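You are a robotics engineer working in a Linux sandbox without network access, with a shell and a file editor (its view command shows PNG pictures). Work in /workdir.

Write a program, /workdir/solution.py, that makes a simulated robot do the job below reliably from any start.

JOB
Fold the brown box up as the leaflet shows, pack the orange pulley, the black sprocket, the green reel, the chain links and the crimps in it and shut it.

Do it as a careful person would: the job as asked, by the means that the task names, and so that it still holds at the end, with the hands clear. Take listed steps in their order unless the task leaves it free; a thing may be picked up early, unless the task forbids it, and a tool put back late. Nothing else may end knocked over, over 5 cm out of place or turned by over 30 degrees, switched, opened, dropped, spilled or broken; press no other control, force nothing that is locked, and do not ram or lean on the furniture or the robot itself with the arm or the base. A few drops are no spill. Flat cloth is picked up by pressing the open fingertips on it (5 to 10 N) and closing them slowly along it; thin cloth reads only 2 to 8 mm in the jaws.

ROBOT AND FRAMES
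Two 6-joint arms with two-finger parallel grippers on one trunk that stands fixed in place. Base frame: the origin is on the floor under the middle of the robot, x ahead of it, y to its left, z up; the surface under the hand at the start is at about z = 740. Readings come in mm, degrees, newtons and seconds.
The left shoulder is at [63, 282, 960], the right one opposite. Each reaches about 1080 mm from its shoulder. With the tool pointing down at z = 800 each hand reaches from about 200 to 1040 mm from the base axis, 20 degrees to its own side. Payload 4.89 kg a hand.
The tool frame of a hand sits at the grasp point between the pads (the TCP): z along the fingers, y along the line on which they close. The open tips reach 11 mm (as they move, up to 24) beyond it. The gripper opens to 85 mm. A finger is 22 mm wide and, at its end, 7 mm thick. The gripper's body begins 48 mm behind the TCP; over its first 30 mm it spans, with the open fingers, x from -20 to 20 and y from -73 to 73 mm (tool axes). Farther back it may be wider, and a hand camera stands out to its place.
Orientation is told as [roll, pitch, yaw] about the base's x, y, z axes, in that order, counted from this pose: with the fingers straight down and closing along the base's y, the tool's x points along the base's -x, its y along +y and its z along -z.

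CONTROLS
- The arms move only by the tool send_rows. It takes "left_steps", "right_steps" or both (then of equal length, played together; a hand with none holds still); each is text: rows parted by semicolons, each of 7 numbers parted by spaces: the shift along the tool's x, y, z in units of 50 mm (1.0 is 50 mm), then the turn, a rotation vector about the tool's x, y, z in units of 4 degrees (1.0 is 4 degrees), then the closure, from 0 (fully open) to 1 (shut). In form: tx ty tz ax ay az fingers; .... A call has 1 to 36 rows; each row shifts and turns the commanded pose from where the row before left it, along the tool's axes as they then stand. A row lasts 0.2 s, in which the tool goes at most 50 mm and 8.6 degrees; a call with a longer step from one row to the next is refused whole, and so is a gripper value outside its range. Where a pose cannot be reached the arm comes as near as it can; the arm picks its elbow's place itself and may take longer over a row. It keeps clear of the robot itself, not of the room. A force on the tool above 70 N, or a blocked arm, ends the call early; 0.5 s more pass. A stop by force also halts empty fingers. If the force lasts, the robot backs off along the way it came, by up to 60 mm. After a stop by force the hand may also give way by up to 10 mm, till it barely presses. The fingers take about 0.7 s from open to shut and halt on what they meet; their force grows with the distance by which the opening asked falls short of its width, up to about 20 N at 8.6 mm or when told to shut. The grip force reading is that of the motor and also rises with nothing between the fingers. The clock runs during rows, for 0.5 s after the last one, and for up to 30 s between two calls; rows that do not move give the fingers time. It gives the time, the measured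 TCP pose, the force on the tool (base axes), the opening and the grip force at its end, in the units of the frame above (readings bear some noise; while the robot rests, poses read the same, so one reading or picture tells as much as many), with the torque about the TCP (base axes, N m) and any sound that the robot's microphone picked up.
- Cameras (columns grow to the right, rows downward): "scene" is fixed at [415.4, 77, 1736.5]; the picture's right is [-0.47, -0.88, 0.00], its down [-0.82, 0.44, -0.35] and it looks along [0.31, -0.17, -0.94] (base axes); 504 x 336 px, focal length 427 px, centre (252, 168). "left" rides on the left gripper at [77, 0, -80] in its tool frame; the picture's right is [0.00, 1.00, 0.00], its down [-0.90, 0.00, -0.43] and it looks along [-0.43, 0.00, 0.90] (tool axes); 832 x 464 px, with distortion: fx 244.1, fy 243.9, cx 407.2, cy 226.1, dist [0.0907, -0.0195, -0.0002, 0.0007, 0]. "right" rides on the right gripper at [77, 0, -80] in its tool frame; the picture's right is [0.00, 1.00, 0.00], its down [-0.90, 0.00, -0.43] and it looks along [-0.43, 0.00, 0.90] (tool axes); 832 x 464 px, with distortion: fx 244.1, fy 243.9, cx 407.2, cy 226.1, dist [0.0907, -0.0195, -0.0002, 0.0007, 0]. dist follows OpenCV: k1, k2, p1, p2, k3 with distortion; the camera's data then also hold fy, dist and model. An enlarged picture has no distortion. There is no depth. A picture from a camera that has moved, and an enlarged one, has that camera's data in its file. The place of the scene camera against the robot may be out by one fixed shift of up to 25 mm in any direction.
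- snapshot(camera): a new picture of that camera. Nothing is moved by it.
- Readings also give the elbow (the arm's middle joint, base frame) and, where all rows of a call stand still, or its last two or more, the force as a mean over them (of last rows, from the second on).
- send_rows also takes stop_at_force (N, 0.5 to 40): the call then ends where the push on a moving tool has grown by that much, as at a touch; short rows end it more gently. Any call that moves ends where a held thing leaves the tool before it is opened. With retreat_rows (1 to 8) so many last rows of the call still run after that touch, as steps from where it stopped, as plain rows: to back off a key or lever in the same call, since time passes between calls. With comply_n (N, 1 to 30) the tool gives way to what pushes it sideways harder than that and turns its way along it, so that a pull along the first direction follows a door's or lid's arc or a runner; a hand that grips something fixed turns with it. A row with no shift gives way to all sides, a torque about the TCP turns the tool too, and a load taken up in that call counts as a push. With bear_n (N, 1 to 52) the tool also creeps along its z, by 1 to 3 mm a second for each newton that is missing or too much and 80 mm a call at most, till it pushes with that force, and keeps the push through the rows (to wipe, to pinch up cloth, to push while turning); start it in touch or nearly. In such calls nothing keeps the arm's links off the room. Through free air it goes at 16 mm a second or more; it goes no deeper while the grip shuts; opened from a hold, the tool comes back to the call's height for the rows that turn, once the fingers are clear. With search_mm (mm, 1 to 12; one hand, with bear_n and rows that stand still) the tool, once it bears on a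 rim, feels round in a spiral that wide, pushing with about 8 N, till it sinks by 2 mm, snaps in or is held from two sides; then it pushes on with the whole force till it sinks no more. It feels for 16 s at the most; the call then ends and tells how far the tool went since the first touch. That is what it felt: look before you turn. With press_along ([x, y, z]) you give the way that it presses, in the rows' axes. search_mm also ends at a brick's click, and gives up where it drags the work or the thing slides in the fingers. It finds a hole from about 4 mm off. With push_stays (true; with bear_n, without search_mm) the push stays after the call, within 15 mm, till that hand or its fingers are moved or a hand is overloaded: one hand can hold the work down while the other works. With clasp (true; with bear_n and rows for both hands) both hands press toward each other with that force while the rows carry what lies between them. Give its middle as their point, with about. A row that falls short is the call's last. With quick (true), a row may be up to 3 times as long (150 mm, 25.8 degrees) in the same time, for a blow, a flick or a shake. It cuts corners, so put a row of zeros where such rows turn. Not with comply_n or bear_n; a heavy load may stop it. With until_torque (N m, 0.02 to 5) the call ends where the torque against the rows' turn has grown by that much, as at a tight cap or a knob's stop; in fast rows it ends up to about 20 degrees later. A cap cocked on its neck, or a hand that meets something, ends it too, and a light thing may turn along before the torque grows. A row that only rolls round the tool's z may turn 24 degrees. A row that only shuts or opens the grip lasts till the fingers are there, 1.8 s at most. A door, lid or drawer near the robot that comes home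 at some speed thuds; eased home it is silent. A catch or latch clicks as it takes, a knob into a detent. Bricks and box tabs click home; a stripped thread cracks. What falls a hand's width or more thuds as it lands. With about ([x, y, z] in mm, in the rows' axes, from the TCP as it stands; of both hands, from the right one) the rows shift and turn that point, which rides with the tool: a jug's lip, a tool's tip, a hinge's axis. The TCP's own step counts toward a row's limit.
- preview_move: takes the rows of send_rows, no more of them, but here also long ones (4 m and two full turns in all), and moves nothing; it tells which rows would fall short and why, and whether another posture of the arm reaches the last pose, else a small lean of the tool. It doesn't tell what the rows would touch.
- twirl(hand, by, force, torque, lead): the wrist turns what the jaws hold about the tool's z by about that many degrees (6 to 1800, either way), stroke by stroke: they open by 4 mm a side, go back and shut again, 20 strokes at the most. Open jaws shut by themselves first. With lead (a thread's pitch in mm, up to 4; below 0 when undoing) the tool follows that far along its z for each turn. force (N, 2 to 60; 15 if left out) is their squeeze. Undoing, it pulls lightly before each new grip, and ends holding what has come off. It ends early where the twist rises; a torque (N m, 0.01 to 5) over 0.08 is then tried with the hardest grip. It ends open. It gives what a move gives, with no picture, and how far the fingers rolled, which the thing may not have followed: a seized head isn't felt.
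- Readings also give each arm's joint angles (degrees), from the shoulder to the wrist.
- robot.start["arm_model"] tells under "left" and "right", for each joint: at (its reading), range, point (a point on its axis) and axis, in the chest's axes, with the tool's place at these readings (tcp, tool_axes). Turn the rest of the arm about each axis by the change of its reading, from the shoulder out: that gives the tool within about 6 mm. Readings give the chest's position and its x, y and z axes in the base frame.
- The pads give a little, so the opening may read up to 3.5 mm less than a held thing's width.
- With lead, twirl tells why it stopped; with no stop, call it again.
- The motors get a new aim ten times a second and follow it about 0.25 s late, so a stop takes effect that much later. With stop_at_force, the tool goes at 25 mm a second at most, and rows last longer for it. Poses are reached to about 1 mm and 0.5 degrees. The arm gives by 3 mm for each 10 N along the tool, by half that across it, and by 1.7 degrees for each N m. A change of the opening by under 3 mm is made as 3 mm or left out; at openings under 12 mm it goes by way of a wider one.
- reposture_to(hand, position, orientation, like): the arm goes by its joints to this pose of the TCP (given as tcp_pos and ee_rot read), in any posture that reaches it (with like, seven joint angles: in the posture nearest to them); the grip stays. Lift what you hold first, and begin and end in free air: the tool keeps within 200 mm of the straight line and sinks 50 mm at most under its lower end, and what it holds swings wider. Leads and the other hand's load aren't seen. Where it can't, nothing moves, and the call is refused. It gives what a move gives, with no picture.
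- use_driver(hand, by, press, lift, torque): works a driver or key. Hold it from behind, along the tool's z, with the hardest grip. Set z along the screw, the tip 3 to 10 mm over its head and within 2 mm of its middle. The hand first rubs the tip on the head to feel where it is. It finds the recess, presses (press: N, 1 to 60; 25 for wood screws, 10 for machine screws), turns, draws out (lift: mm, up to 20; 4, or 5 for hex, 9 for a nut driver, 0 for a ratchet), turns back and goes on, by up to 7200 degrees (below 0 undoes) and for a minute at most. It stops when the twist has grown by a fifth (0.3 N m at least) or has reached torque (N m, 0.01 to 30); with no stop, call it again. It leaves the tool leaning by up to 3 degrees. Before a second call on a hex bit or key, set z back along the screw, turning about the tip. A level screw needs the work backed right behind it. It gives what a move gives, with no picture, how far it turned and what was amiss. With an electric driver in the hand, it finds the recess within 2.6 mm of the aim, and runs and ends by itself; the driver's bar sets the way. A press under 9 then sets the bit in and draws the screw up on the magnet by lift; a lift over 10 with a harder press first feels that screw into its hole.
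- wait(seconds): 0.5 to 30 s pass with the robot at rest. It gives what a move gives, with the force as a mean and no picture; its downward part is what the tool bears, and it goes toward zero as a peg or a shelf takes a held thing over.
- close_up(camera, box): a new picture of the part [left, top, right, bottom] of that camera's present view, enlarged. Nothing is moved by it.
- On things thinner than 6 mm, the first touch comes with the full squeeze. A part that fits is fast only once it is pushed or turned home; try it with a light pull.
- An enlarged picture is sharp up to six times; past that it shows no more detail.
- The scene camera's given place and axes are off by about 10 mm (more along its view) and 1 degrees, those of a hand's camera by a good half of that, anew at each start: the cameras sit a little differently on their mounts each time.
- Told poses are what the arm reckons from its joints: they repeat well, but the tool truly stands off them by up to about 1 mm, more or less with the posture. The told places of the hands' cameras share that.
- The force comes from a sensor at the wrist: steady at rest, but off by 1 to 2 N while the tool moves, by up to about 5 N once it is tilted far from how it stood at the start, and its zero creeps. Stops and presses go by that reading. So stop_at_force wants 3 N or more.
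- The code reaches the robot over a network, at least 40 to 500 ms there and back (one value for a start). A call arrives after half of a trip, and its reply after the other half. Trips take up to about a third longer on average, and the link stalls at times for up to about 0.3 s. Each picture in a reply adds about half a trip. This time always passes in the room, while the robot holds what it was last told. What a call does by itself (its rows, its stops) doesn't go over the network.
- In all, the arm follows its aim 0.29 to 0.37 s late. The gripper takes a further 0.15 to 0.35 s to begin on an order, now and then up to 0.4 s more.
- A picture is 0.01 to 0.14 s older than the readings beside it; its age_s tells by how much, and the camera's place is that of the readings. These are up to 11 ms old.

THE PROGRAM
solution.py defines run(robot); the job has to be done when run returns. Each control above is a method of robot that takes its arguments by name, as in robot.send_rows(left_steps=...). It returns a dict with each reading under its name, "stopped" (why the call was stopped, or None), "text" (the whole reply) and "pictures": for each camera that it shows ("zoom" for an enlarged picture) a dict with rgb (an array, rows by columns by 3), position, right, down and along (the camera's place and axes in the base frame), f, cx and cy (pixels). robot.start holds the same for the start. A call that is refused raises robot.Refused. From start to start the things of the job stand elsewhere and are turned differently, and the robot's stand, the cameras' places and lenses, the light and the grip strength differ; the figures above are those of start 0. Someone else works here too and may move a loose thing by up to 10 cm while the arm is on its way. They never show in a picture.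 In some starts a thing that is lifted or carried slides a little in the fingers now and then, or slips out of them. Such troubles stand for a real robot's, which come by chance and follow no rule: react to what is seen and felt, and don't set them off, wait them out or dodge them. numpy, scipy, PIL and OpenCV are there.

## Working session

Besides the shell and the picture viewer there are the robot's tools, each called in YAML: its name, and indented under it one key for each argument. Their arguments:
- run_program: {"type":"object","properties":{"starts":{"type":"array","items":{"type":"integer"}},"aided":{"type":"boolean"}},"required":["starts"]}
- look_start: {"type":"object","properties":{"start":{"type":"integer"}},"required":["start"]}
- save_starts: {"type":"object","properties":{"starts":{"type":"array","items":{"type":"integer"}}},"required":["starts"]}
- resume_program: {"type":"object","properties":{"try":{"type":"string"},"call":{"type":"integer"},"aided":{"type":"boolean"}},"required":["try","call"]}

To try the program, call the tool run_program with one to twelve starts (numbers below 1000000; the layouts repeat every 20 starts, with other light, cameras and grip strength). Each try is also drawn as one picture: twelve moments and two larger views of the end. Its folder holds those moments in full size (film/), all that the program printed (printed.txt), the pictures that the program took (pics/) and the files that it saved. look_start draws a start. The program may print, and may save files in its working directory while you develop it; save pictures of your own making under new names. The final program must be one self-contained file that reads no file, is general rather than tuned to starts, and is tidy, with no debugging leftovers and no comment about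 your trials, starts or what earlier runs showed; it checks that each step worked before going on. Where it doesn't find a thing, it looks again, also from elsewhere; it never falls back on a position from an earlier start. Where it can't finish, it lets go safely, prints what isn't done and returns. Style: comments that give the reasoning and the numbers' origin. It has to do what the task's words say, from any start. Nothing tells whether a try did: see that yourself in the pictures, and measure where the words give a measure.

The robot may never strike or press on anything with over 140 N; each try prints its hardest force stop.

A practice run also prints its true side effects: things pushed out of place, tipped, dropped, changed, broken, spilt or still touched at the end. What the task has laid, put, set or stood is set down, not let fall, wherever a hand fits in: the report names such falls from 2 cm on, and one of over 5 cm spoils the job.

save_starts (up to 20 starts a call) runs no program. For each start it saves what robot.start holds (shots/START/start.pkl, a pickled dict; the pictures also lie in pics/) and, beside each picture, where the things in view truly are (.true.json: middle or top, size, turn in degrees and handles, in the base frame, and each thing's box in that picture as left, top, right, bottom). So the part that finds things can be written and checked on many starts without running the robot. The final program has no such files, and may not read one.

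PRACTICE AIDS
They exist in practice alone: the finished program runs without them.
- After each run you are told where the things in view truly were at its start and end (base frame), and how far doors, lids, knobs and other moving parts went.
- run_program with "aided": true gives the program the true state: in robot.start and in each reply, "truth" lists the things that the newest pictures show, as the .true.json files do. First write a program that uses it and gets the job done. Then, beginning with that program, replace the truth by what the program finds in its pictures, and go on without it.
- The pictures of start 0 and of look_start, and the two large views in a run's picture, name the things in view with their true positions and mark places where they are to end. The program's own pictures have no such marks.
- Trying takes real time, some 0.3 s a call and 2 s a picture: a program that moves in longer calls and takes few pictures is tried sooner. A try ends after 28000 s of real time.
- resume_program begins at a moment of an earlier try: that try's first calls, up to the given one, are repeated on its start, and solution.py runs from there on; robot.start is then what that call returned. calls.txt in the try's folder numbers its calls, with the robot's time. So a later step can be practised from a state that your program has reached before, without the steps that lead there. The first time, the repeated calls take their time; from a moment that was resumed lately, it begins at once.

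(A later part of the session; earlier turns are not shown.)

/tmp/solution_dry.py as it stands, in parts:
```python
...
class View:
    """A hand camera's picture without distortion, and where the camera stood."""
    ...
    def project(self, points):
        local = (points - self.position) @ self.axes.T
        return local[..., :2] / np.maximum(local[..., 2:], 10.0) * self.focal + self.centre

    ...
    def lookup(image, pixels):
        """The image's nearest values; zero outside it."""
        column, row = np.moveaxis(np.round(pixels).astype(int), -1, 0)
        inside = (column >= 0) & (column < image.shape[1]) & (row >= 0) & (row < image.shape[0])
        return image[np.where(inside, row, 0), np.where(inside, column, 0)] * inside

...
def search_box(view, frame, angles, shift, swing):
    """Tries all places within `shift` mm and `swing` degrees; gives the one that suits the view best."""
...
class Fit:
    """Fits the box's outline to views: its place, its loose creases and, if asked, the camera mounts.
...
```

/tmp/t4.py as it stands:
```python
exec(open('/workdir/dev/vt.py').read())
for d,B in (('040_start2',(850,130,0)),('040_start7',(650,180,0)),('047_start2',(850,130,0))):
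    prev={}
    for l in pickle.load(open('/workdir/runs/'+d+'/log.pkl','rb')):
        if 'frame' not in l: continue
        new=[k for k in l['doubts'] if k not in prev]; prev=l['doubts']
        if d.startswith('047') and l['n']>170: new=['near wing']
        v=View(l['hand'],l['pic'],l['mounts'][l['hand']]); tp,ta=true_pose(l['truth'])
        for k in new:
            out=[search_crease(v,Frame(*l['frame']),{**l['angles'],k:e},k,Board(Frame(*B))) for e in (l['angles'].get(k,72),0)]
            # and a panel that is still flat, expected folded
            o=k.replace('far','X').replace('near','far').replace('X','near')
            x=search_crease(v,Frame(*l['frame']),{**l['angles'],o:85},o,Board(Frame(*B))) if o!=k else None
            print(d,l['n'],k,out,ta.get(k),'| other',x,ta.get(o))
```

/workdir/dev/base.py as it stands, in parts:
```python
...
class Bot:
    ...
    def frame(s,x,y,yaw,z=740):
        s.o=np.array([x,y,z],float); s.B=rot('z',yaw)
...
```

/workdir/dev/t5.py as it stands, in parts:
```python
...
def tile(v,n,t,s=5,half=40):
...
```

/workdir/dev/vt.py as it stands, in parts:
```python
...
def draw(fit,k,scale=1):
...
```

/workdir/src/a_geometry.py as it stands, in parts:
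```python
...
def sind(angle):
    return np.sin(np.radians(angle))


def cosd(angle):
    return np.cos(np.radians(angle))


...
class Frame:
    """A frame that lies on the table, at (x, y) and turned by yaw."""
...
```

run_program:
  starts: [21,23,27,28,34,25]
  aided: true

```text
start 21: the program ran to its end; ended at 332 s after 136 calls; force stops 0; side effects: none; picture: runs/053_start21/film.png
truly, at the start (base frame, mm): brown box middle [740.0, -181.0, 741.0], turned 167.0 degrees; orange pulley middle [665.0, 170.0, 758.0], turned -90.0 degrees; brown box inside top [740.0, -182.0, 743.0], turned 167.0 degrees; black sprocket middle [705.0, 90.0, 758.0], turned -90.0 degrees; green reel middle [750.0, 170.0, 759.0], turned -90.0 degrees; chain links middle [795.0, 90.0, 759.0], turned -90.0 degrees; crimps middle [840.0, 170.0, 759.0], turned -90.0 degrees; brown box right side middle [630.0, -155.0, 741.0], turned to 0.0 degrees (shut 90.0, open 0.0); brown box right front ear middle [655.0, -51.0, 741.0], turned to -0.0 degrees (shut 90.0, open 0.0); brown box right back ear middle [606.0, -258.0, 741.0], turned to 0.0 degrees (shut 90.0, open 0.0); brown box front wall middle [764.0, -78.0, 741.0], turned to -0.0 degrees (shut 90.0, open 0.0); brown box back wall middle [716.0, -284.0, 741.0], turned to -0.0 degrees (shut 90.0, open 0.0); brown box right lid wing middle [592.0, -361.0, 741.0], turned to 0.0 degrees (shut 90.0, open 0.0); brown box wall top middle [771.0, -51.0, 741.0], turned to -0.0 degrees (shut 90.0, open 0.0); brown box inner wall middle [777.0, -25.0, 741.0], turned to 0.0 degrees (shut 90.0, open 0.0); goods board middle [750.0, 130.0, 745.0], turned -90.0 degrees
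truly, at the end (base frame, mm): brown box middle [629.0, -171.0, 742.0], turned 179.0 degrees; orange pulley middle [665.0, 170.0, 758.0], turned -90.0 degrees; brown box inside top [629.0, -173.0, 743.0], turned 179.0 degrees; black sprocket middle [705.0, 90.0, 758.0], turned -90.0 degrees; green reel middle [750.0, 170.0, 759.0], turned -90.0 degrees; chain links middle [795.0, 90.0, 759.0], turned -90.0 degrees; crimps middle [840.0, 170.0, 759.0], turned -90.0 degrees; brown box inner wall middle [630.0, -75.0, 802.0], turned to 38.8 degrees (shut 90.0, open 0.0); brown box wall top middle [630.0, -58.0, 781.0], turned to 45.5 degrees (shut 90.0, open 0.0); brown box left back ear middle [693.0, -249.0, 769.0], turned to 93.1 degrees (shut 90.0, open 0.0); brown box right back ear middle [562.0, -247.0, 769.0], turned to 92.7 degrees (shut 90.0, open 0.0); brown box left side middle [721.0, -172.0, 765.0], turned to 82.9 degrees (shut 90.0, open 0.0); brown box right side middle [537.0, -170.0, 765.0], turned to 82.8 degrees (shut 90.0, open 0.0); brown box left front ear middle [693.0, -93.0, 769.0], turned to 88.2 degrees (shut 90.0, open 0.0); brown box front wall middle [630.0, -74.0, 760.0], turned to 49.2 degrees (shut 90.0, open 0.0); brown box right front ear middle [567.0, -91.0, 769.0], turned to 87.9 degrees (shut 90.0, open 0.0)
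truly, parts that move: brown box right side turns from 90 (shut) to 0 (open) degrees: 0 at the start, -0.2 to 139.5 on the way, 82.8 at the end; brown box right front ear turns from 90 (shut) to 0 (open) degrees: -0 at the start, -10.5 to 165.5 on the way, 87.9 at the end; brown box right back ear turns from 90 (shut) to 0 (open) degrees: 0 at the start, -10.4 to 172 on the way, 92.7 at the end; brown box front wall turns from 90 (shut) to 0 (open) degrees: -0 at the start, -0 to 89.8 on the way, 49.2 at the end; brown box back wall turns from 90 (shut) to 0 (open) degrees: -0 at the start, -0 to 0.2 on the way, 0 at the end; brown box right lid wing turns from 90 (shut) to 0 (open) degrees: 0 at the start, -0.7 to 0 on the way, -0.1 at the end; brown box wall top turns from 90 (shut) to 0 (open) degrees: -0 at the start, -0 to 86.4 on the way, 45.5 at the end; brown box inner wall turns from 90 (shut) to 0 (open) degrees: 0 at the start, 0 to 66.3 on the way, 38.8 at the end
 [-0.7  0.  -0.1] 
  64 r (128, 0) [ 629.7 -169.5   -0.9] err [-0.3  0.1 -0. ] ns 84/82
  75 r (120, 0) [ 629.3 -169.6   -1.1] err [-0.5  0.2  0.1] fs 83/82
== fold_back_ears call 75 t 178
  82 r (132, 0) [ 629.8 -169.7   -1.1] err [0.  0.1 0. ] fs 76/76 fbe 90/93
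  89 r (146, 0) [ 629.5 -170.    -1.1] err [-0.3 -0.1  0. ] ns 76/75 nbe 86/93
== fold_front_ears call 89 t 212
  95 l (148, 0) [ 627.4 -168.9   -1.1] err [-0.4  0.7 -0.1] nbe 86/93
  100 l (149, 0) [ 628.1 -169.    -1. ] err [-0.1  0.4  0. ] nbe 86/93
  107 l (156, 0) [ 628.7 -169.3   -0.7] err [-0.3  0.7 -0. ] nbe 86/93 ffe 90/89
  114 l (169, 0) [ 629.3 -169.5   -0.6] err [-0.4  0.6  0. ] nbe 86/93 nfe 90/88
== raise_front_wall call 114 t 273
== roll_front_wall call 127 t 313
Stopped: the inner wall does not roll down. Not done: roll front wall, fold lid flaps, raise back wall, pack, shut lid.
  136 end [ 629.3 -169.5   -0.6] err [0.3 1.5 0.1] iw 0/39 ridge 0/46 nbe 86/93 fs 77/83 ns 75/83 fw 0/49
calls 136 t 331.4 cpu 4

start 23: the program ran to its end; ended at 945 s after 418 calls; force stops 0; side effects: none; picture: runs/053_start23/film.png
truly, at the start (base frame, mm): brown box middle [745.0, -199.0, 741.0], turned -180.0 degrees; orange pulley middle [665.0, 170.0, 758.0], turned -90.0 degrees; brown box inside top [745.0, -200.0, 743.0], turned -180.0 degrees; black sprocket middle [705.0, 90.0, 758.0], turned -90.0 degrees; green reel middle [750.0, 170.0, 759.0], turned -90.0 degrees; chain links middle [795.0, 90.0, 759.0], turned -90.0 degrees; crimps middle [840.0, 170.0, 759.0], turned -90.0 degrees; brown box right side middle [632.0, -199.0, 741.0], turned to 0.0 degrees (shut 90.0, open 0.0); brown box right back ear middle [632.0, -304.0, 741.0], turned to 0.0 degrees (shut 90.0, open 0.0); brown box back wall middle [745.0, -305.0, 741.0], turned to -0.0 degrees (shut 90.0, open 0.0); brown box right front ear middle [631.0, -92.0, 741.0], turned to -0.0 degrees (shut 90.0, open 0.0); brown box front wall middle [745.0, -93.0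, 741.0], turned to -0.0 degrees (shut 90.0, open 0.0); brown box right lid wing middle [643.0, -408.0, 741.0], turned to 0.0 degrees (shut 90.0, open 0.0); brown box lid middle [745.0, -405.0, 741.0], turned to 0.0 degrees (shut 90.0, open 0.0); brown box left side middle [858.0, -198.0, 741.0], turned to 0.0 degrees (shut 90.0, open 0.0); brown box left back ear middle [858.0, -304.0, 741.0], turned to 0.0 degrees (shut 90.0, open 0.0)
truly, at the end (base frame, mm): brown box middle [633.0, -99.0, 741.0], turned -179.0 degrees; orange pulley middle [683.0, -125.0, 751.0], turned -90.0 degrees; brown box inside top [633.0, -101.0, 743.0], turned -179.0 degrees; black sprocket middle [583.0, -123.0, 751.0], turned -75.0 degrees; green reel middle [750.0, 170.0, 759.0], turned -90.0 degrees; chain links middle [795.0, 90.0, 759.0], turned -90.0 degrees; crimps middle [840.0, 170.0, 759.0], turned -90.0 degrees; brown box lid flap middle [635.0, -307.0, 901.0], turned to 83.3 degrees (shut 90.0, open 0.0); brown box right lid wing middle [543.0, -259.0, 844.0], turned to 65.6 degrees (shut 90.0, open 0.0); brown box right side middle [544.0, -100.0, 766.0], turned to 88.7 degrees (shut 90.0, open 0.0); brown box right back ear middle [571.0, -176.0, 766.0], turned to 93.4 degrees (shut 90.0, open 0.0); brown box lid middle [635.0, -268.0, 830.0], turned to 4.3 degrees (shut 90.0, open 0.0); brown box wall top middle [632.0, -20.0, 790.0], turned to 80.6 degrees (shut 90.0, open 0.0); brown box right front ear middle [572.0, -21.0, 766.0], turned to 89.6 degrees (shut 90.0, open 0.0); brown box back wall middle [634.0, -198.0, 758.0], turned to 42.7 degrees (shut 90.0, open 0.0); brown box inner wall middle [632.0, -24.0, 767.0], turned to 98.4 degrees (shut 90.0, open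 0.0)
truly, parts that move: brown box right side turns from 90 (shut) to 0 (open) degrees: 0 at the start, -0.3 to 137.9 on the way, 88.7 at the end; brown box right back ear turns from 90 (shut) to 0 (open) degrees: 0 at the start, -7 to 172 on the way, 93.4 at the end; brown box back wall turns from 90 (shut) to 0 (open) degrees: -0 at the start, -0.5 to 90.6 on the way, 42.7 at the end; brown box right front ear turns from 90 (shut) to 0 (open) degrees: -0 at the start, -7.1 to 165.3 on the way, 89.6 at the end; brown box front wall turns from 90 (shut) to 0 (open) degrees: -0 at the start, -0 to 90.6 on the way, 89.5 at the end; brown box right lid wing turns from 90 (shut) to 0 (open) degrees: 0 at the start, 0 to 112.1 on the way, 65.6 at the end; brown box lid turns from 90 (shut) to 0 (open) degrees: 0 at the start, -0.6 to 16.5 on the way, 4.3 at the end; brown box left side turns from 90 (shut) to 0 (open) degrees: 0 at the start, 0 to 139.8 on the way, 88.7 at the end
err [-0.2 -1.2  0.1] 
    380 pull(50,-26,3) e0.6 reel(121,269,10) e0.3
    382 reel(120,268,10) e1.0 link(167,187,10) e2.6 y1 crim(213,268,10) e2.0 y-1
    384 pull(51,-26,3) e0.7 reel(120,268,10) e1.2 link(165,188,10) e0.5 y-0 crim(211,267,10) e0.3 y-1
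    386 pull(51,-24,3) e1.4 spro(-49,-23,3) e1.5 reel(120,268,10) e1.3 link(170,187,10) e5.4 y4 crim(209,268,10) e1.5 y-1
    388
  390 l (128, 0) [ 632.7 -100.1    0.7] err [-0.3 -1.1  0. ] 
    390 pull(50,-26,3) e0.6 reel(120,269,10) e0.5
    392 pull(51,-25,3) e0.9 reel(120,268,10) e1.3 link(167,187,10) e2.2 y2 crim(212,267,10) e1.2 y-1
    394 pull(51,-26,3) e0.9 reel(120,268,10) e1.2 link(165,188,10) e0.6 y-1 crim(211,268,10) e0.6 y1
    396 pull(51,-24,3) e1.5 spro(-49,-24,3) e1.7 reel(120,268,10) e0.8 link(169,188,10) e4.5 y3 crim(209,267,10) e1.3 y-1
    398
Stopped: the black sprocket does not get into the box. Not done: pack, shut lid.
  401 end [ 632.7 -100.1    0.7] err [-0.3 -0.9  0.1] nbe 86/93
calls 401 t 944.1 cpu 30

start 27: the program ran to its end; ended at 894 s after 376 calls; force stops 0; side effects: none; picture: runs/053_start27/film.png
truly, at the start (base frame, mm): brown box middle [642.0, -109.0, 741.0], turned -178.0 degrees; orange pulley middle [565.0, 220.0, 758.0], turned -90.0 degrees; brown box inside top [642.0, -111.0, 743.0], turned -178.0 degrees; black sprocket middle [605.0, 140.0, 758.0], turned -90.0 degrees; green reel middle [650.0, 220.0, 759.0], turned -90.0 degrees; chain links middle [695.0, 140.0, 759.0], turned -90.0 degrees; crimps middle [740.0, 220.0, 759.0], turned -90.0 degrees; brown box back wall middle [646.0, -215.0, 741.0], turned to -0.0 degrees (shut 90.0, open 0.0); brown box right back ear middle [533.0, -219.0, 741.0], turned to 0.0 degrees (shut 90.0, open 0.0); brown box right side middle [529.0, -114.0, 741.0], turned to 0.0 degrees (shut 90.0, open 0.0); brown box lid middle [650.0, -315.0, 741.0], turned to 0.0 degrees (shut 90.0, open 0.0); brown box left back ear middle [759.0, -210.0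, 741.0], turned to 0.0 degrees (shut 90.0, open 0.0); box leaflet middle [869.0, -88.0, 885.0], turned -90.0 degrees; duster middle [724.0, 479.0, 760.0], its own corners [[654.0, 393.0, 741.0], [752.0, 436.0, 741.0], [819.0, 598.0, 758.0], [701.0, 412.0, 798.0]], 27% lying open; brown box left side middle [755.0, -105.0, 741.0], turned to 0.0 degrees (shut 90.0, open 0.0); brown box right lid wing middle [547.0, -322.0, 741.0], turned to 0.0 degrees (shut 90.0, open 0.0)
truly, at the end (base frame, mm): brown box lid middle [538.0, -56.0, 786.0], turned to 92.0 degrees (shut 90.0, open 0.0); brown box wall top middle [534.0, 27.0, 790.0], turned to 86.1 degrees (shut 90.0, open 0.0); brown box right lid wing middle [453.0, -59.0, 768.0], turned to 87.8 degrees (shut 90.0, open 0.0); brown box right side middle [449.0, -57.0, 766.0], turned to 89.6 degrees (shut 90.0, open 0.0); brown box inner wall middle [534.0, 23.0, 766.0], turned to 93.0 degrees (shut 90.0, open 0.0); brown box lid flap middle [534.0, 20.0, 763.0], turned to 88.3 degrees (shut 90.0, open 0.0); brown box front wall middle [534.0, 30.0, 766.0], turned to 89.4 degrees (shut 90.0, open 0.0); brown box right back ear middle [480.0, -132.0, 766.0], turned to 92.7 degrees (shut 90.0, open 0.0); brown box back wall middle [543.0, -133.0, 766.0], turned to 90.5 degrees (shut 90.0, open 0.0); brown box left side middle [627.0, -47.0, 766.0], turned to 89.5 degrees (shut 90.0, open 0.0); goods board middle [650.0, 180.0, 745.0], turned -90.0 degrees; box leaflet middle [869.0, -88.0, 885.0], turned -90.0 degrees
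truly, parts that move: brown box back wall turns from 90 (shut) to 0 (open) degrees: -0 at the start, -0.1 to 90.5 on the way, 90.5 at the end; brown box right back ear turns from 90 (shut) to 0 (open) degrees: 0 at the start, -12.3 to 172 on the way, 92.7 at the end; brown box right side turns from 90 (shut) to 0 (open) degrees: 0 at the start, -0.2 to 140.4 on the way, 89.6 at the end; brown box lid turns from 90 (shut) to 0 (open) degrees: 0 at the start, -0.2 to 92 on the way, 92 at the end; brown box left back ear turns from 90 (shut) to 0 (open) degrees: 0 at the start, -10.8 to 172 on the way, 92.4 at the end; brown box left side turns from 90 (shut) to 0 (open) degrees: 0 at the start, 0 to 139.7 on the way, 89.5 at the end; brown box right lid wing turns from 90 (shut) to 0 (open) degrees: 0 at the start, 0 to 111.8 on the way, 87.8 at the end; brown box left lid wing turns from 90 (shut) to 0 (open) degrees: 0 at the start, 0 to 147.6 on the way, 87.8 at the end
5,3) e0.3 spro(-48,-24,3) e2.4 reel(-1,-36,3) e1.2
    307 link(172,185,10) e4.2 y2 crim(219,265,10) e2.9 y-0
    309 link(168,186,10) e0.9 y0 crim(216,264,10) e0.8 y0
  316 l (83, 0) [533.7 -51.2   2.1] err [ 0.1 -0.1  0.2] 
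  323 l (130, 0) [533.6 -52.6   2.3] err [ 0.1 -1.4  0.4] 
    323 pull(48,-24,3) e0.5 spro(-47,-24,3) e2.7 reel(-1,-36,3) e1.3 link(29,32,3) e1.4 y-1
    325 crim(220,264,10) e3.1 y-2
    327 crim(217,264,10) e0.7 y1
  334 l (120, 0) [533.9 -52.8   2.3] err [ 0.3 -1.6  0.5] nbe 84/93
  341 l (130, 0) [533.5 -52.5   2.2] err [ 0.  -1.3  0.3] 
    341 pull(49,-25,3) e0.3 spro(-48,-24,3) e2.4 reel(-1,-36,3) e0.9 link(29,32,3) e1.0 y-0 crim(-30,29,3) e1.0 y-1
== shut_lid call 341 t 811
  343 l (173, 0) [533.9 -50.7   2. ] err [0.  0.5 0.1] 
  361 l (250, 0) [538.6 -52.4   3.4] err [ 0.5 -0.5  0.3] nw 88/88 lid 88/92 flap 88/88 nbe 83/93
The box is folded, packed and shut.
  364 end [538.6 -52.4   3.4] err [ 0.4 -0.6  0.2] nbe 83/93 bw 91/90
calls 364 t 893.9 cpu 20

start 28: the program ran to its end; ended at 718 s after 311 calls; force stops 0; side effects: none; picture: runs/053_start28/film.png
truly, at the start (base frame, mm): brown box middle [671.0, -188.0, 741.0], turned 173.0 degrees; orange pulley middle [615.0, 170.0, 758.0], turned -90.0 degrees; brown box inside top [671.0, -190.0, 743.0], turned 173.0 degrees; black sprocket middle [655.0, 90.0, 758.0], turned -90.0 degrees; green reel middle [700.0, 170.0, 759.0], turned -90.0 degrees; chain links middle [745.0, 90.0, 759.0], turned -90.0 degrees; crimps middle [790.0, 170.0, 759.0], turned -90.0 degrees; brown box back wall middle [658.0, -293.0, 741.0], turned to -0.0 degrees (shut 90.0, open 0.0); brown box left back ear middle [771.0, -306.0, 741.0], turned to 0.0 degrees (shut 90.0, open 0.0); brown box lid middle [646.0, -393.0, 741.0], turned to 0.0 degrees (shut 90.0, open 0.0); brown box left lid wing middle [748.0, -409.0, 741.0], turned to 0.0 degrees (shut 90.0, open 0.0); box leaflet middle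 [923.0, -188.0, 885.0], turned -92.0 degrees; goods board middle [700.0, 130.0, 745.0], turned -90.0 degrees; duster middle [774.0, 429.0, 760.0], its own corners [[704.0, 343.0, 741.0], [802.0, 386.0, 741.0], [869.0, 548.0, 758.0], [751.0, 362.0, 798.0]], 27% lying open; brown box left side middle [784.0, -202.0, 741.0], turned to 0.0 degrees (shut 90.0, open 0.0); brown box right back ear middle [546.0, -279.0, 741.0], turned to 0.0 degrees (shut 90.0, open 0.0)
truly, at the end (base frame, mm): brown box middle [584.0, -99.0, 741.0], turned -180.0 degrees; orange pulley middle [632.0, -124.0, 751.0], turned -91.0 degrees; brown box inside top [584.0, -101.0, 743.0], turned -180.0 degrees; black sprocket middle [532.0, -123.0, 751.0], turned -90.0 degrees; green reel middle [700.0, 170.0, 759.0], turned -90.0 degrees; chain links middle [745.0, 90.0, 759.0], turned -90.0 degrees; crimps middle [790.0, 170.0, 759.0], turned -90.0 degrees; brown box lid flap middle [584.0, -308.0, 900.0], turned to 84.8 degrees (shut 90.0, open 0.0); brown box right lid wing middle [492.0, -258.0, 844.0], turned to 65.8 degrees (shut 90.0, open 0.0); brown box right side middle [494.0, -99.0, 766.0], turned to 88.7 degrees (shut 90.0, open 0.0); brown box right back ear middle [521.0, -175.0, 766.0], turned to 95.4 degrees (shut 90.0, open 0.0); brown box lid middle [584.0, -269.0, 830.0], turned to 4.4 degrees (shut 90.0, open 0.0); brown box wall top middle [584.0, -21.0, 790.0], turned to 80.5 degrees (shut 90.0, open 0.0); brown box right front ear middle [523.0, -21.0, 766.0], turned to 89.6 degrees (shut 90.0, open 0.0); brown box back wall middle [584.0, -199.0, 758.0], turned to 42.5 degrees (shut 90.0, open 0.0); brown box inner wall middle [584.0, -24.0, 767.0], turned to 98.5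 degrees (shut 90.0, open 0.0)
truly, parts that move: brown box back wall turns from 90 (shut) to 0 (open) degrees: -0 at the start, -0.1 to 42.5 on the way, 42.5 at the end; brown box left back ear turns from 90 (shut) to 0 (open) degrees: 0 at the start, -10.7 to 172 on the way, 92.9 at the end; brown box lid turns from 90 (shut) to 0 (open) degrees: 0 at the start, -3.2 to 16.7 on the way, 4.4 at the end; brown box left lid wing turns from 90 (shut) to 0 (open) degrees: 0 at the start, 0 to 150.3 on the way, 89.1 at the end; brown box left side turns from 90 (shut) to 0 (open) degrees: 0 at the start, 0 to 139.6 on the way, 88.7 at the end; brown box right back ear turns from 90 (shut) to 0 (open) degrees: 0 at the start, -7.5 to 172 on the way, 95.4 at the end; brown box right lid wing turns from 90 (shut) to 0 (open) degrees: 0 at the start, -0.9 to 112.6 on the way, 65.8 at the end; brown box lid flap turns from 90 (shut) to 0 (open) degrees: 0 at the start, 0 to 143.5 on the way, 84.8 at the end
 link(163,189,10) e0.9 y2 crim(208,270,10) e0.3 y-1
    275 pull(49,-24,3) e0.2 reel(117,269,10) e1.4 link(162,190,10) e0.8 y0 crim(208,270,10) e1.2 y1
    277 pull(48,-23,3) e1.0 spro(-48,-24,3) e0.9 reel(116,269,10) e1.7 link(167,188,10) e4.7 y6 crim(206,269,10) e1.5 y-4
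    279 spro(-48,-23,3) e0.6
  286 l (165, 0) [ 583.2 -100.3    0.2] err [-0.8 -1.   0.3] nbe 85/95
  293 l (122, 0) [ 582.7 -100.1    0.3] err [-1.3 -0.8  0.2] 
    293 pull(48,-24,3) e1.2 reel(118,271,10) e1.5
    295 pull(49,-23,3) e0.8 reel(117,269,10) e1.5 link(164,189,10) e0.9 y2 crim(209,270,10) e1.0 y-1
    297 reel(117,269,10) e1.2 link(162,189,10) e0.8 y-0 crim(208,270,10) e1.1 y1
    299 pull(49,-23,3) e1.1 spro(-50,-24,3) e1.9 reel(117,269,10) e1.5 link(164,189,10) e1.1 y3 crim(206,269,10) e2.4 y-1
    301 spro TIPPED(-58,-24,3) e7.0 y-1
Stopped: there is no room to take the black sprocket. Not done: pack, shut lid.
  304 end [ 582.7 -100.1    0.3] err [-1.4 -0.9  0.4] nbe 85/95
calls 304 t 717.5 cpu 13

start 34: the program ran to its end; ended at 19 s after 12 calls; force stops 0; side effects: none; picture: runs/053_start34/film.png
truly, at the start (base frame, mm): brown box middle [738.0, -91.0, 741.0], turned 159.0 degrees; orange pulley middle [665.0, 270.0, 758.0], turned -90.0 degrees; brown box inside top [738.0, -92.0, 743.0], turned 159.0 degrees; black sprocket middle [705.0, 190.0, 758.0], turned -90.0 degrees; green reel middle [750.0, 270.0, 759.0], turned -90.0 degrees; chain links middle [795.0, 190.0, 759.0], turned -90.0 degrees; crimps middle [840.0, 270.0, 759.0], turned -90.0 degrees; brown box right back ear middle [595.0, -148.0, 741.0], turned to 0.0 degrees (shut 90.0, open 0.0); brown box right lid wing middle [567.0, -249.0, 741.0], turned to 0.0 degrees (shut 90.0, open 0.0); brown box right side middle [633.0, -50.0, 741.0], turned to 0.0 degrees (shut 90.0, open 0.0); brown box back wall middle [700.0, -189.0, 741.0], turned to -0.0 degrees (shut 90.0, open 0.0); goods board middle [750.0, 230.0, 745.0], turned -90.0 degrees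; brown box lid middle [664.0, -283.0, 741.0], turned to 0.0 degrees (shut 90.0, open 0.0); brown box right front ear middle [672.0, 50.0, 741.0], turned to -0.0 degrees (shut 90.0, open 0.0); duster middle [824.0, 529.0, 760.0], its own corners [[754.0, 443.0, 741.0], [852.0, 486.0, 741.0], [919.0, 648.0, 758.0], [801.0, 462.0, 798.0]], 27% lying open; brown box lid flap middle [630.0, -373.0, 741.0], turned to 0.0 degrees (shut 90.0, open 0.0)
truly, at the end (base frame, mm): brown box middle [738.0, -91.0, 741.0], turned 159.0 degrees; orange pulley middle [665.0, 270.0, 758.0], turned -90.0 degrees; brown box inside top [738.0, -92.0, 743.0], turned 159.0 degrees; black sprocket middle [705.0, 190.0, 758.0], turned -90.0 degrees; green reel middle [750.0, 270.0, 759.0], turned -90.0 degrees; chain links middle [795.0, 190.0, 759.0], turned -90.0 degrees; crimps middle [840.0, 270.0, 759.0], turned -90.0 degrees; brown box right side middle [633.0, -50.0, 741.0], turned to 0.0 degrees (shut 90.0, open 0.0); brown box right back ear middle [595.0, -148.0, 741.0], turned to 0.0 degrees (shut 90.0, open 0.0); brown box back wall middle [700.0, -189.0, 741.0], turned to -0.0 degrees (shut 90.0, open 0.0); brown box right front ear middle [672.0, 50.0, 741.0], turned to -0.0 degrees (shut 90.0, open 0.0); brown box front wall middle [776.0, 8.0, 741.0], turned to -0.0 degrees (shut 90.0, open 0.0); brown box right lid wing middle [567.0, -249.0, 741.0], turned to 0.0 degrees (shut 90.0, open 0.0); goods board middle [750.0, 230.0, 745.0], turned -90.0 degrees; brown box wall top middle [786.0, 34.0, 741.0], turned to -0.0 degrees (shut 90.0, open 0.0); brown box lid middle [664.0, -283.0, 741.0], turned to 0.0 degrees (shut 90.0, open 0.0)
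truly, parts that move: brown box right back ear turns from 90 (shut) to 0 (open) degrees: 0 at the start, 0 to 0 on the way, 0 at the end; brown box right lid wing turns from 90 (shut) to 0 (open) degrees: 0 at the start, 0 to 0 on the way, 0 at the end; brown box right side turns from 90 (shut) to 0 (open) degrees: 0 at the start, 0 to 0 on the way, 0 at the end; brown box back wall turns from 90 (shut) to 0 (open) degrees: -0 at the start, -0 to -0 on the way, -0 at the end; brown box lid turns from 90 (shut) to 0 (open) degrees: 0 at the start, 0 to 0 on the way, 0 at the end; brown box right front ear turns from 90 (shut) to 0 (open) degrees: -0 at the start, -0 to -0 on the way, -0 at the end; brown box lid flap turns from 90 (shut) to 0 (open) degrees: 0 at the start, 0 to 0 on the way, 0 at the end; brown box front wall turns from 90 (shut) to 0 (open) degrees: -0 at the start, -0 to -0 on the way, -0 at the end
== survey call 0 t 0
Stopped: the flat box cannot be found. Not done: survey, place blank, fold sides, fold back ears, fold front ears, raise front wall, roll front wall, fold lid flaps, raise back wall, pack, shut lid.
  12 end [0. 0. 0.] err [-738.4   90.9   21. ] 
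calls 12 t 18.6 cpu 4

start 25: the program ran to its end; ended at 452 s after 152 calls; force stops 0; side effects: none; picture: runs/053_start25/film.png
truly, at the start (base frame, mm): brown box middle [719.0, -168.0, 741.0], turned 178.0 degrees; orange pulley middle [665.0, 170.0, 758.0], turned -90.0 degrees; brown box inside top [719.0, -170.0, 743.0], turned 178.0 degrees; black sprocket middle [705.0, 90.0, 758.0], turned -90.0 degrees; green reel middle [750.0, 170.0, 759.0], turned -90.0 degrees; chain links middle [795.0, 90.0, 759.0], turned -90.0 degrees; crimps middle [840.0, 170.0, 759.0], turned -90.0 degrees; brown box right back ear middle [602.0, -270.0, 741.0], turned to 0.0 degrees (shut 90.0, open 0.0); brown box back wall middle [715.0, -274.0, 741.0], turned to -0.0 degrees (shut 90.0, open 0.0); brown box right lid wing middle [609.0, -374.0, 741.0], turned to 0.0 degrees (shut 90.0, open 0.0); brown box right side middle [606.0, -164.0, 741.0], turned to 0.0 degrees (shut 90.0, open 0.0); brown box lid middle [712.0, -374.0, 741.0], turned to 0.0 degrees (shut 90.0, open 0.0); brown box left back ear middle [828.0, -277.0, 741.0], turned to 0.0 degrees (shut 90.0, open 0.0); brown box left lid wing middle [815.0, -381.0, 741.0], turned to 0.0 degrees (shut 90.0, open 0.0); brown box lid flap middle [709.0, -470.0, 741.0], turned to 0.0 degrees (shut 90.0, open 0.0); brown box left side middle [832.0, -172.0, 741.0], turned to 0.0 degrees (shut 90.0, open 0.0)
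truly, at the end (base frame, mm): brown box middle [632.0, -182.0, 742.0], turned -179.0 degrees; brown box inside top [632.0, -184.0, 743.0], turned -179.0 degrees; black sprocket middle [705.0, 90.0, 758.0], turned -90.0 degrees; chain links middle [795.0, 90.0, 759.0], turned -90.0 degrees; crimps middle [840.0, 170.0, 759.0], turned -90.0 degrees; brown box inner wall middle [631.0, -80.0, 805.0], turned to 14.7 degrees (shut 90.0, open 0.0); brown box wall top middle [631.0, -69.0, 781.0], turned to 53.2 degrees (shut 90.0, open 0.0); brown box right front ear middle [568.0, -103.0, 769.0], turned to 87.5 degrees (shut 90.0, open 0.0); brown box front wall middle [631.0, -84.0, 759.0], turned to 47.7 degrees (shut 90.0, open 0.0); brown box left front ear middle [694.0, -102.0, 769.0], turned to 88.5 degrees (shut 90.0, open 0.0); brown box right side middle [540.0, -183.0, 765.0], turned to 82.5 degrees (shut 90.0, open 0.0); brown box left side middle [724.0, -181.0, 765.0], turned to 83.0 degrees (shut 90.0, open 0.0); brown box right back ear middle [567.0, -259.0, 769.0], turned to 93.3 degrees (shut 90.0, open 0.0); brown box left back ear middle [698.0, -258.0, 769.0], turned to 93.7 degrees (shut 90.0, open 0.0); brown box back wall middle [633.0, -288.0, 741.0], turned to -0.0 degrees (shut 90.0, open 0.0); goods board middle [750.0, 130.0, 745.0], turned -90.0 degrees
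truly, parts that move: brown box right back ear turns from 90 (shut) to 0 (open) degrees: 0 at the start, -9 to 172 on the way, 93.3 at the end; brown box back wall turns from 90 (shut) to 0 (open) degrees: -0 at the start, -0 to -0 on the way, -0 at the end; brown box right lid wing turns from 90 (shut) to 0 (open) degrees: 0 at the start, 0 to 0 on the way, 0 at the end; brown box right side turns from 90 (shut) to 0 (open) degrees: 0 at the start, -0.6 to 138.8 on the way, 82.5 at the end; brown box lid turns from 90 (shut) to 0 (open) degrees: 0 at the start, 0 to 0 on the way, -0 at the end; brown box left back ear turns from 90 (shut) to 0 (open) degrees: 0 at the start, -10.8 to 172 on the way, 93.7 at the end; brown box left lid wing turns from 90 (shut) to 0 (open) degrees: 0 at the start, 0 to 0 on the way, 0 at the end; brown box lid flap turns from 90 (shut) to 0 (open) degrees: 0 at the start, 0 to 0 on the way, 0 at the end
 [ 0.3  1.8 -0.1] 
  99 l (175, 0) [ 628.2 -164.5    1. ] err [-0.6  1.8  0. ] ffe 89/88
  106 l (190, 0) [ 629.1 -164.6    1.2] err [ 0.2  1.5 -0.1] ns 75/74 nfe 90/88
== raise_front_wall call 106 t 285
== roll_front_wall call 119 t 327
   > 120 ['roll_front_wall:1120'] stopped in row 6 (left hand): the held thing left the tool; the commanded pose is now the 
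   > 130 ['roll_front_wall:1126'] stopped in row 6 (left hand): the held thing left the tool; the commanded pose is now the 
   > 131 ['roll_front_wall:1126'] stopped in row 6 (left hand): the held thing left the tool; the commanded pose is now the 
Stopped: the tabs of the front wall do not click home. Not done: roll front wall, fold lid flaps, raise back wall, pack, shut lid.
   > 150 ['withdraw:1434', 'let_up:769'] left hand out of reach, approached as far as the arm can: row 12 (row 12: the arm would me
  152 end [ 629.1 -164.6    1.2] err [-2.9 17.4  0.5] iw 0/15 ridge 0/53 fw 0/48 ns 75/82 fs 75/83
calls 152 t 451.4 cpu 4
```

```bash
cd /workdir; ls runs/053_start34/pics; grep -n "spro" runs/053_start23/printed.txt | head -12 | cut -c1-150; cat > dev/t8.py <<'E'
__name__='y'; exec(open('/workdir/dev/t5.py').read())
ims=[]
for r,ns in (('053_start23',(390,)),('053_start28',(293,301)),('053_start27',(341,))):
    L=pickle.load(open('runs/%s/log.pkl'%r,'rb'))
    for l in L:
        if l['n'] in ns:
            v=View('left',l['pic'],l['mounts']['left']); t=[t for t in l['truth'] if t['name']=='black sprocket'][0]
            ims.append(np.vstack([tile(v,'black sprocket',t,4,50),cv2.resize(np.clip(v.rgb,0,255).astype(np.uint8)[:300,250:550,::-1],(400,400))]))
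            c=np.array(t['centre']); a=np.linspace(0,360,24); p=v.project(c+np.c_[14*cosd(a),14*sind(a),a*0-5]); print(*[np.percentile(v.lookup(im,p),[10,50,90]) for im in(v.red,v.warm,v.light)])
cv2.imwrite('pics/m.png',np.hstack(ims))
E
python3 dev/t8.py; python3 - <<'E'
import cv2,glob,numpy as np
f=sorted(glob.glob('/workdir/runs/053_start34/pics/*right.png'))[-4:]
im=[cv2.imread(x) for x in f]; cv2.imwrite('/workdir/pics/m2.png',np.vstack([np.hstack(im[:2]),np.hstack(im[2:])]))
E
```

```text
000_left.json
000_left.png
000_right.json
000_right.png
000_scene.json
000_scene.png
003_right.json
003_right.png
006_right.json
006_right.png
008_right.json
008_right.png
011_right.json
011_right.png
014_scene.json
014_scene.png
42:    234 pull(34,267,10) e2.7 spro(75,190,10) e0.7 reel(120,269,10) e0.5
43:    236 pull(36,269,10) e0.3 spro(75,188,10) e1.1 reel(120,268,10) e1.0 link(167,187,10) e2.8 y-2 crim(212,267,10) e1.3 y-2
47:    252 pull(50,-26,3) e0.3 spro(75,190,10) e0.8 reel(121,269,10) e0.9
48:    254 pull(51,-26,3) e1.0 spro(75,188,10) e0.9 reel(120,268,10) e1.1 link(167,187,10) e2.2 y2 crim(212,267,10) e1.5 y-1
49:    256 spro(75,188,10) e0.8 reel(119,267,10) e1.7
55:    276 pull(51,-26,3) e0.9 spro(-49,-23,3) e1.5 reel(120,268,10) e1.1 link(170,186,10) e5.4 y4 crim(210,268,10) e1.6 y-1
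61:    286 pull(51,-25,3) e0.9 spro(-49,-24,3) e1.7 reel(120,268,10) e0.8 link(170,187,10) e5.7 y2 crim(209,267,10) e1.9 y-1
67:    296 pull(51,-26,3) e0.9 spro(-49,-24,3) e1.5 reel(120,268,10) e1.4 link(170,187,10) e5.5 y2 crim(209,267,10) e1.7 y-1
73:    306 spro(-50,-24,3) e1.7 reel(120,268,10) e0.6 link(169,187,10) e4.8 y2 crim(209,267,10) e1.7 y-1
79:    316 pull(51,-25,3) e1.2 spro(-50,-24,3) e1.9 reel(120,268,10) e1.0 link(170,187,10) e5.3 y2 crim(209,267,10) e2.0 y-1
85:    326 pull(51,-26,3) e1.0 spro(-50,-24,3) e1.9 reel(120,268,10) e1.0 link(170,187,10) e5.1 y6 crim(210,267,10) e0.4 y-4
91:    336 pull(51,-25,3) e0.7 spro(-49,-24,3) e1.9 reel(120,268,10) e1.1 link(169,187,10) e4.8 y8 crim(209,267,10) e1.1 y-5
[0.12 0.17 0.17] [-0.05  0.02  0.02] [  4.02  74.45 129.02]
[0.   0.17 0.18] [-0.    0.02  0.03] [  0.    56.68 110.58]
[0.15 0.2  0.36] [0.02 0.1  0.44] [14.52 52.73 82.22]
[0.16 0.17 0.17] [0.01 0.01 0.02] [ 62.4  104.17 132.63]
```

View /workdir/pics/m.png

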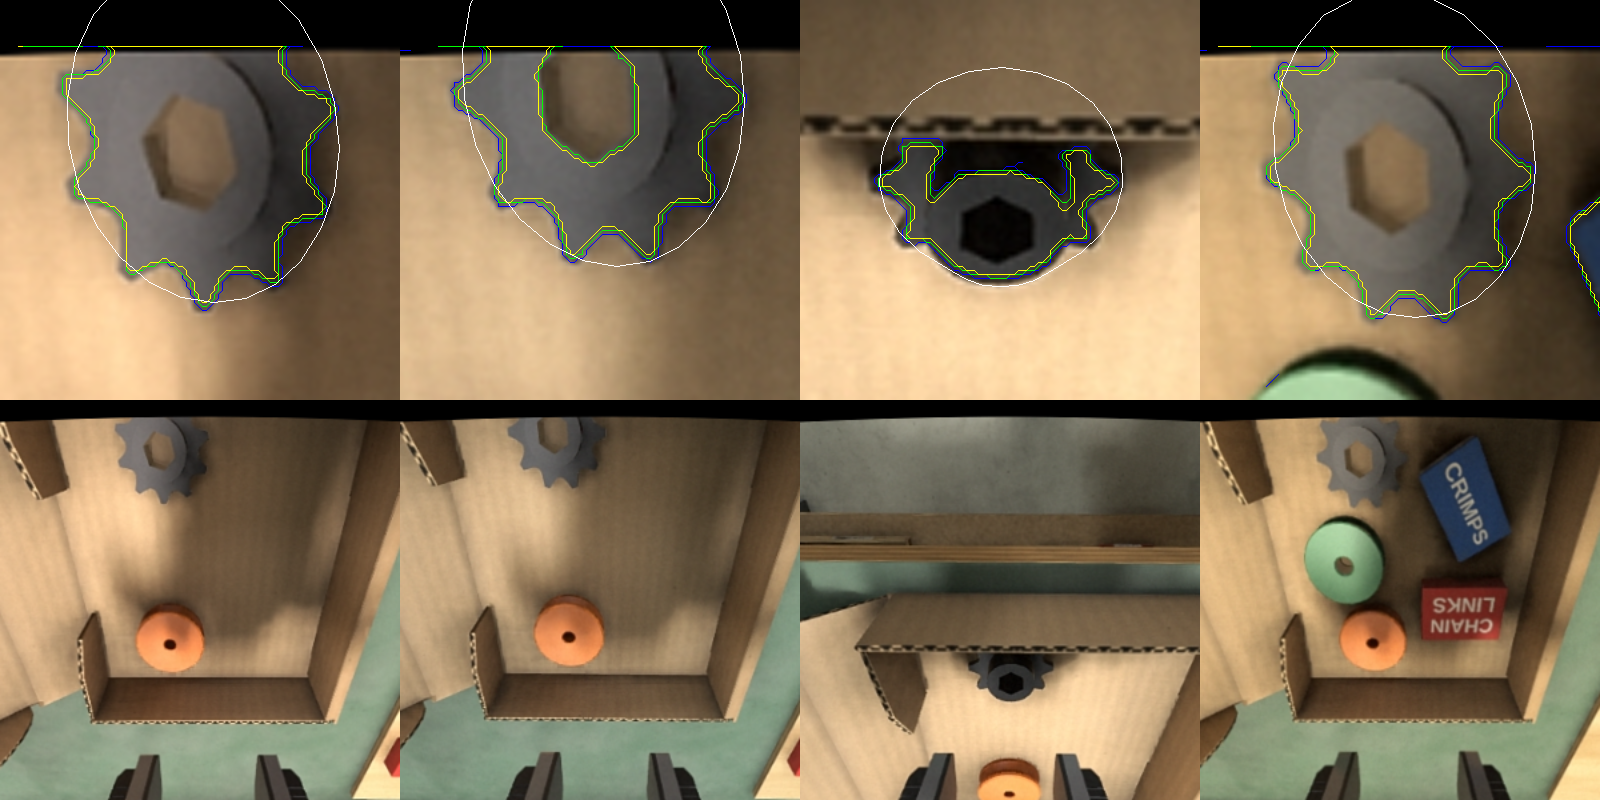

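View /workdir/pics/m2.png

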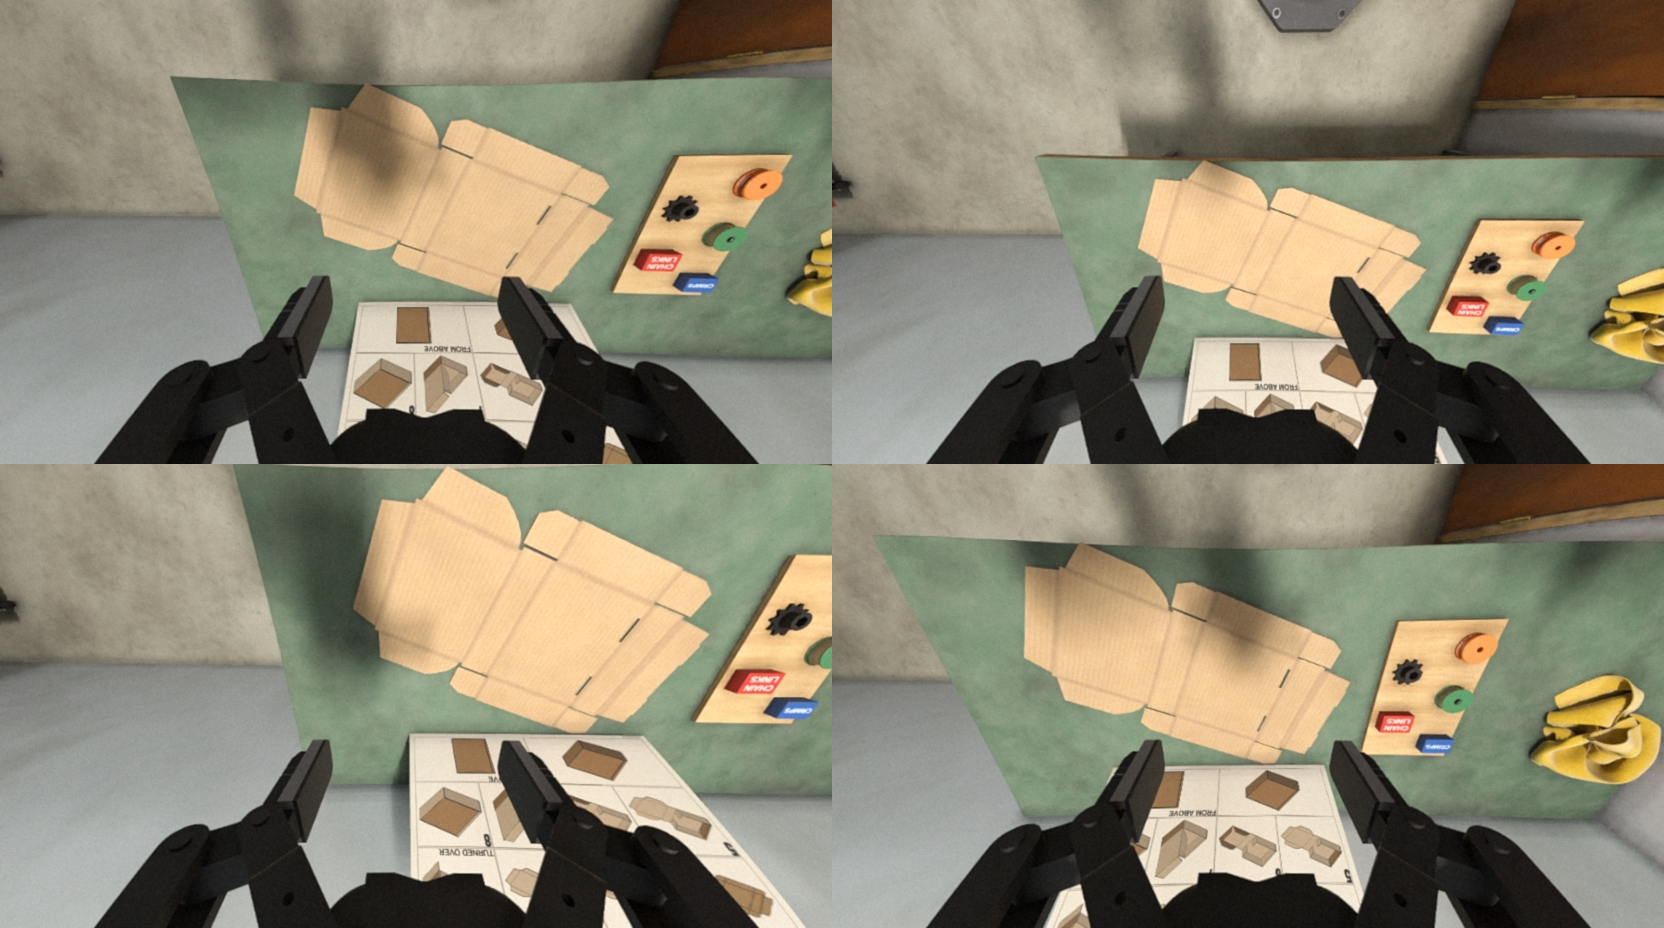

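```bash
cd /workdir; cat > dev/t9.py <<'E'
exec(open('/workdir/dev/vt.py').read())
import json
def load(f):
    d=json.load(open(f[:-4]+'.json')); d['rgb']=cv2.imread(f)[...,::-1]; return d
ims=[]
for f,(x,y) in zip(sorted(glob.glob('runs/053_start34/pics/*right.png'))[-4:],((640, -230), (540, -230), (720, -330), (640, -80))):
    v=View('right',load(f),np.zeros(6)); fr=search_box(v,Frame(x+60,y+60,0),{},220,45); fit=Fit([v],fr,{},{})
    print(fr.pose,fit.frame.pose,fit.tallies,fit.sigma,v.red[200,470],v.warm[200,470],v.rgb[200,470],v.card.mean(),v.table.mean())
    ims.append(draw(fit,0))
ims[1]=(np.dstack([v.card,v.table,v.backdrop])*200).astype(np.uint8)
cv2.imwrite('pics/m.png',np.vstack([np.hstack(ims[:2]),np.hstack(ims[2:])]))
E
python3 dev/t9.py
```

```text
[743.   -90.   -21.67] [746.24 -87.62 -21.72] [(126, 36)] [0.42 0.49 0.15] 0.2921435 0.39353365 [240.24 201.42 150.12] 0.17399131714190982 0.19576322115384615
[740.   -90.   -21.67] [743.18 -88.44 -21.66] [(131, 26)] [0.49 0.55 0.19] 0.29062775 0.37245303 [254.14 213.22 161.56] 0.1678573648872679 0.1449897422082228
[746.   -90.   -21.67] [749.57 -90.14 -21.72] [(123, 41)] [0.35 0.46 0.12] 0.28944808 0.38948116 [252.28 212.38 159.09] 0.18240736903183025 0.2030861447281167
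[743.   -84.   -21.67] [744.01 -84.45 -21.63] [(143, 26)] [0.4  0.45 0.14] 0.2996903 0.37985742 [247.95 205.61 156.33] 0.19762050314986737 0.22846640832228116
```

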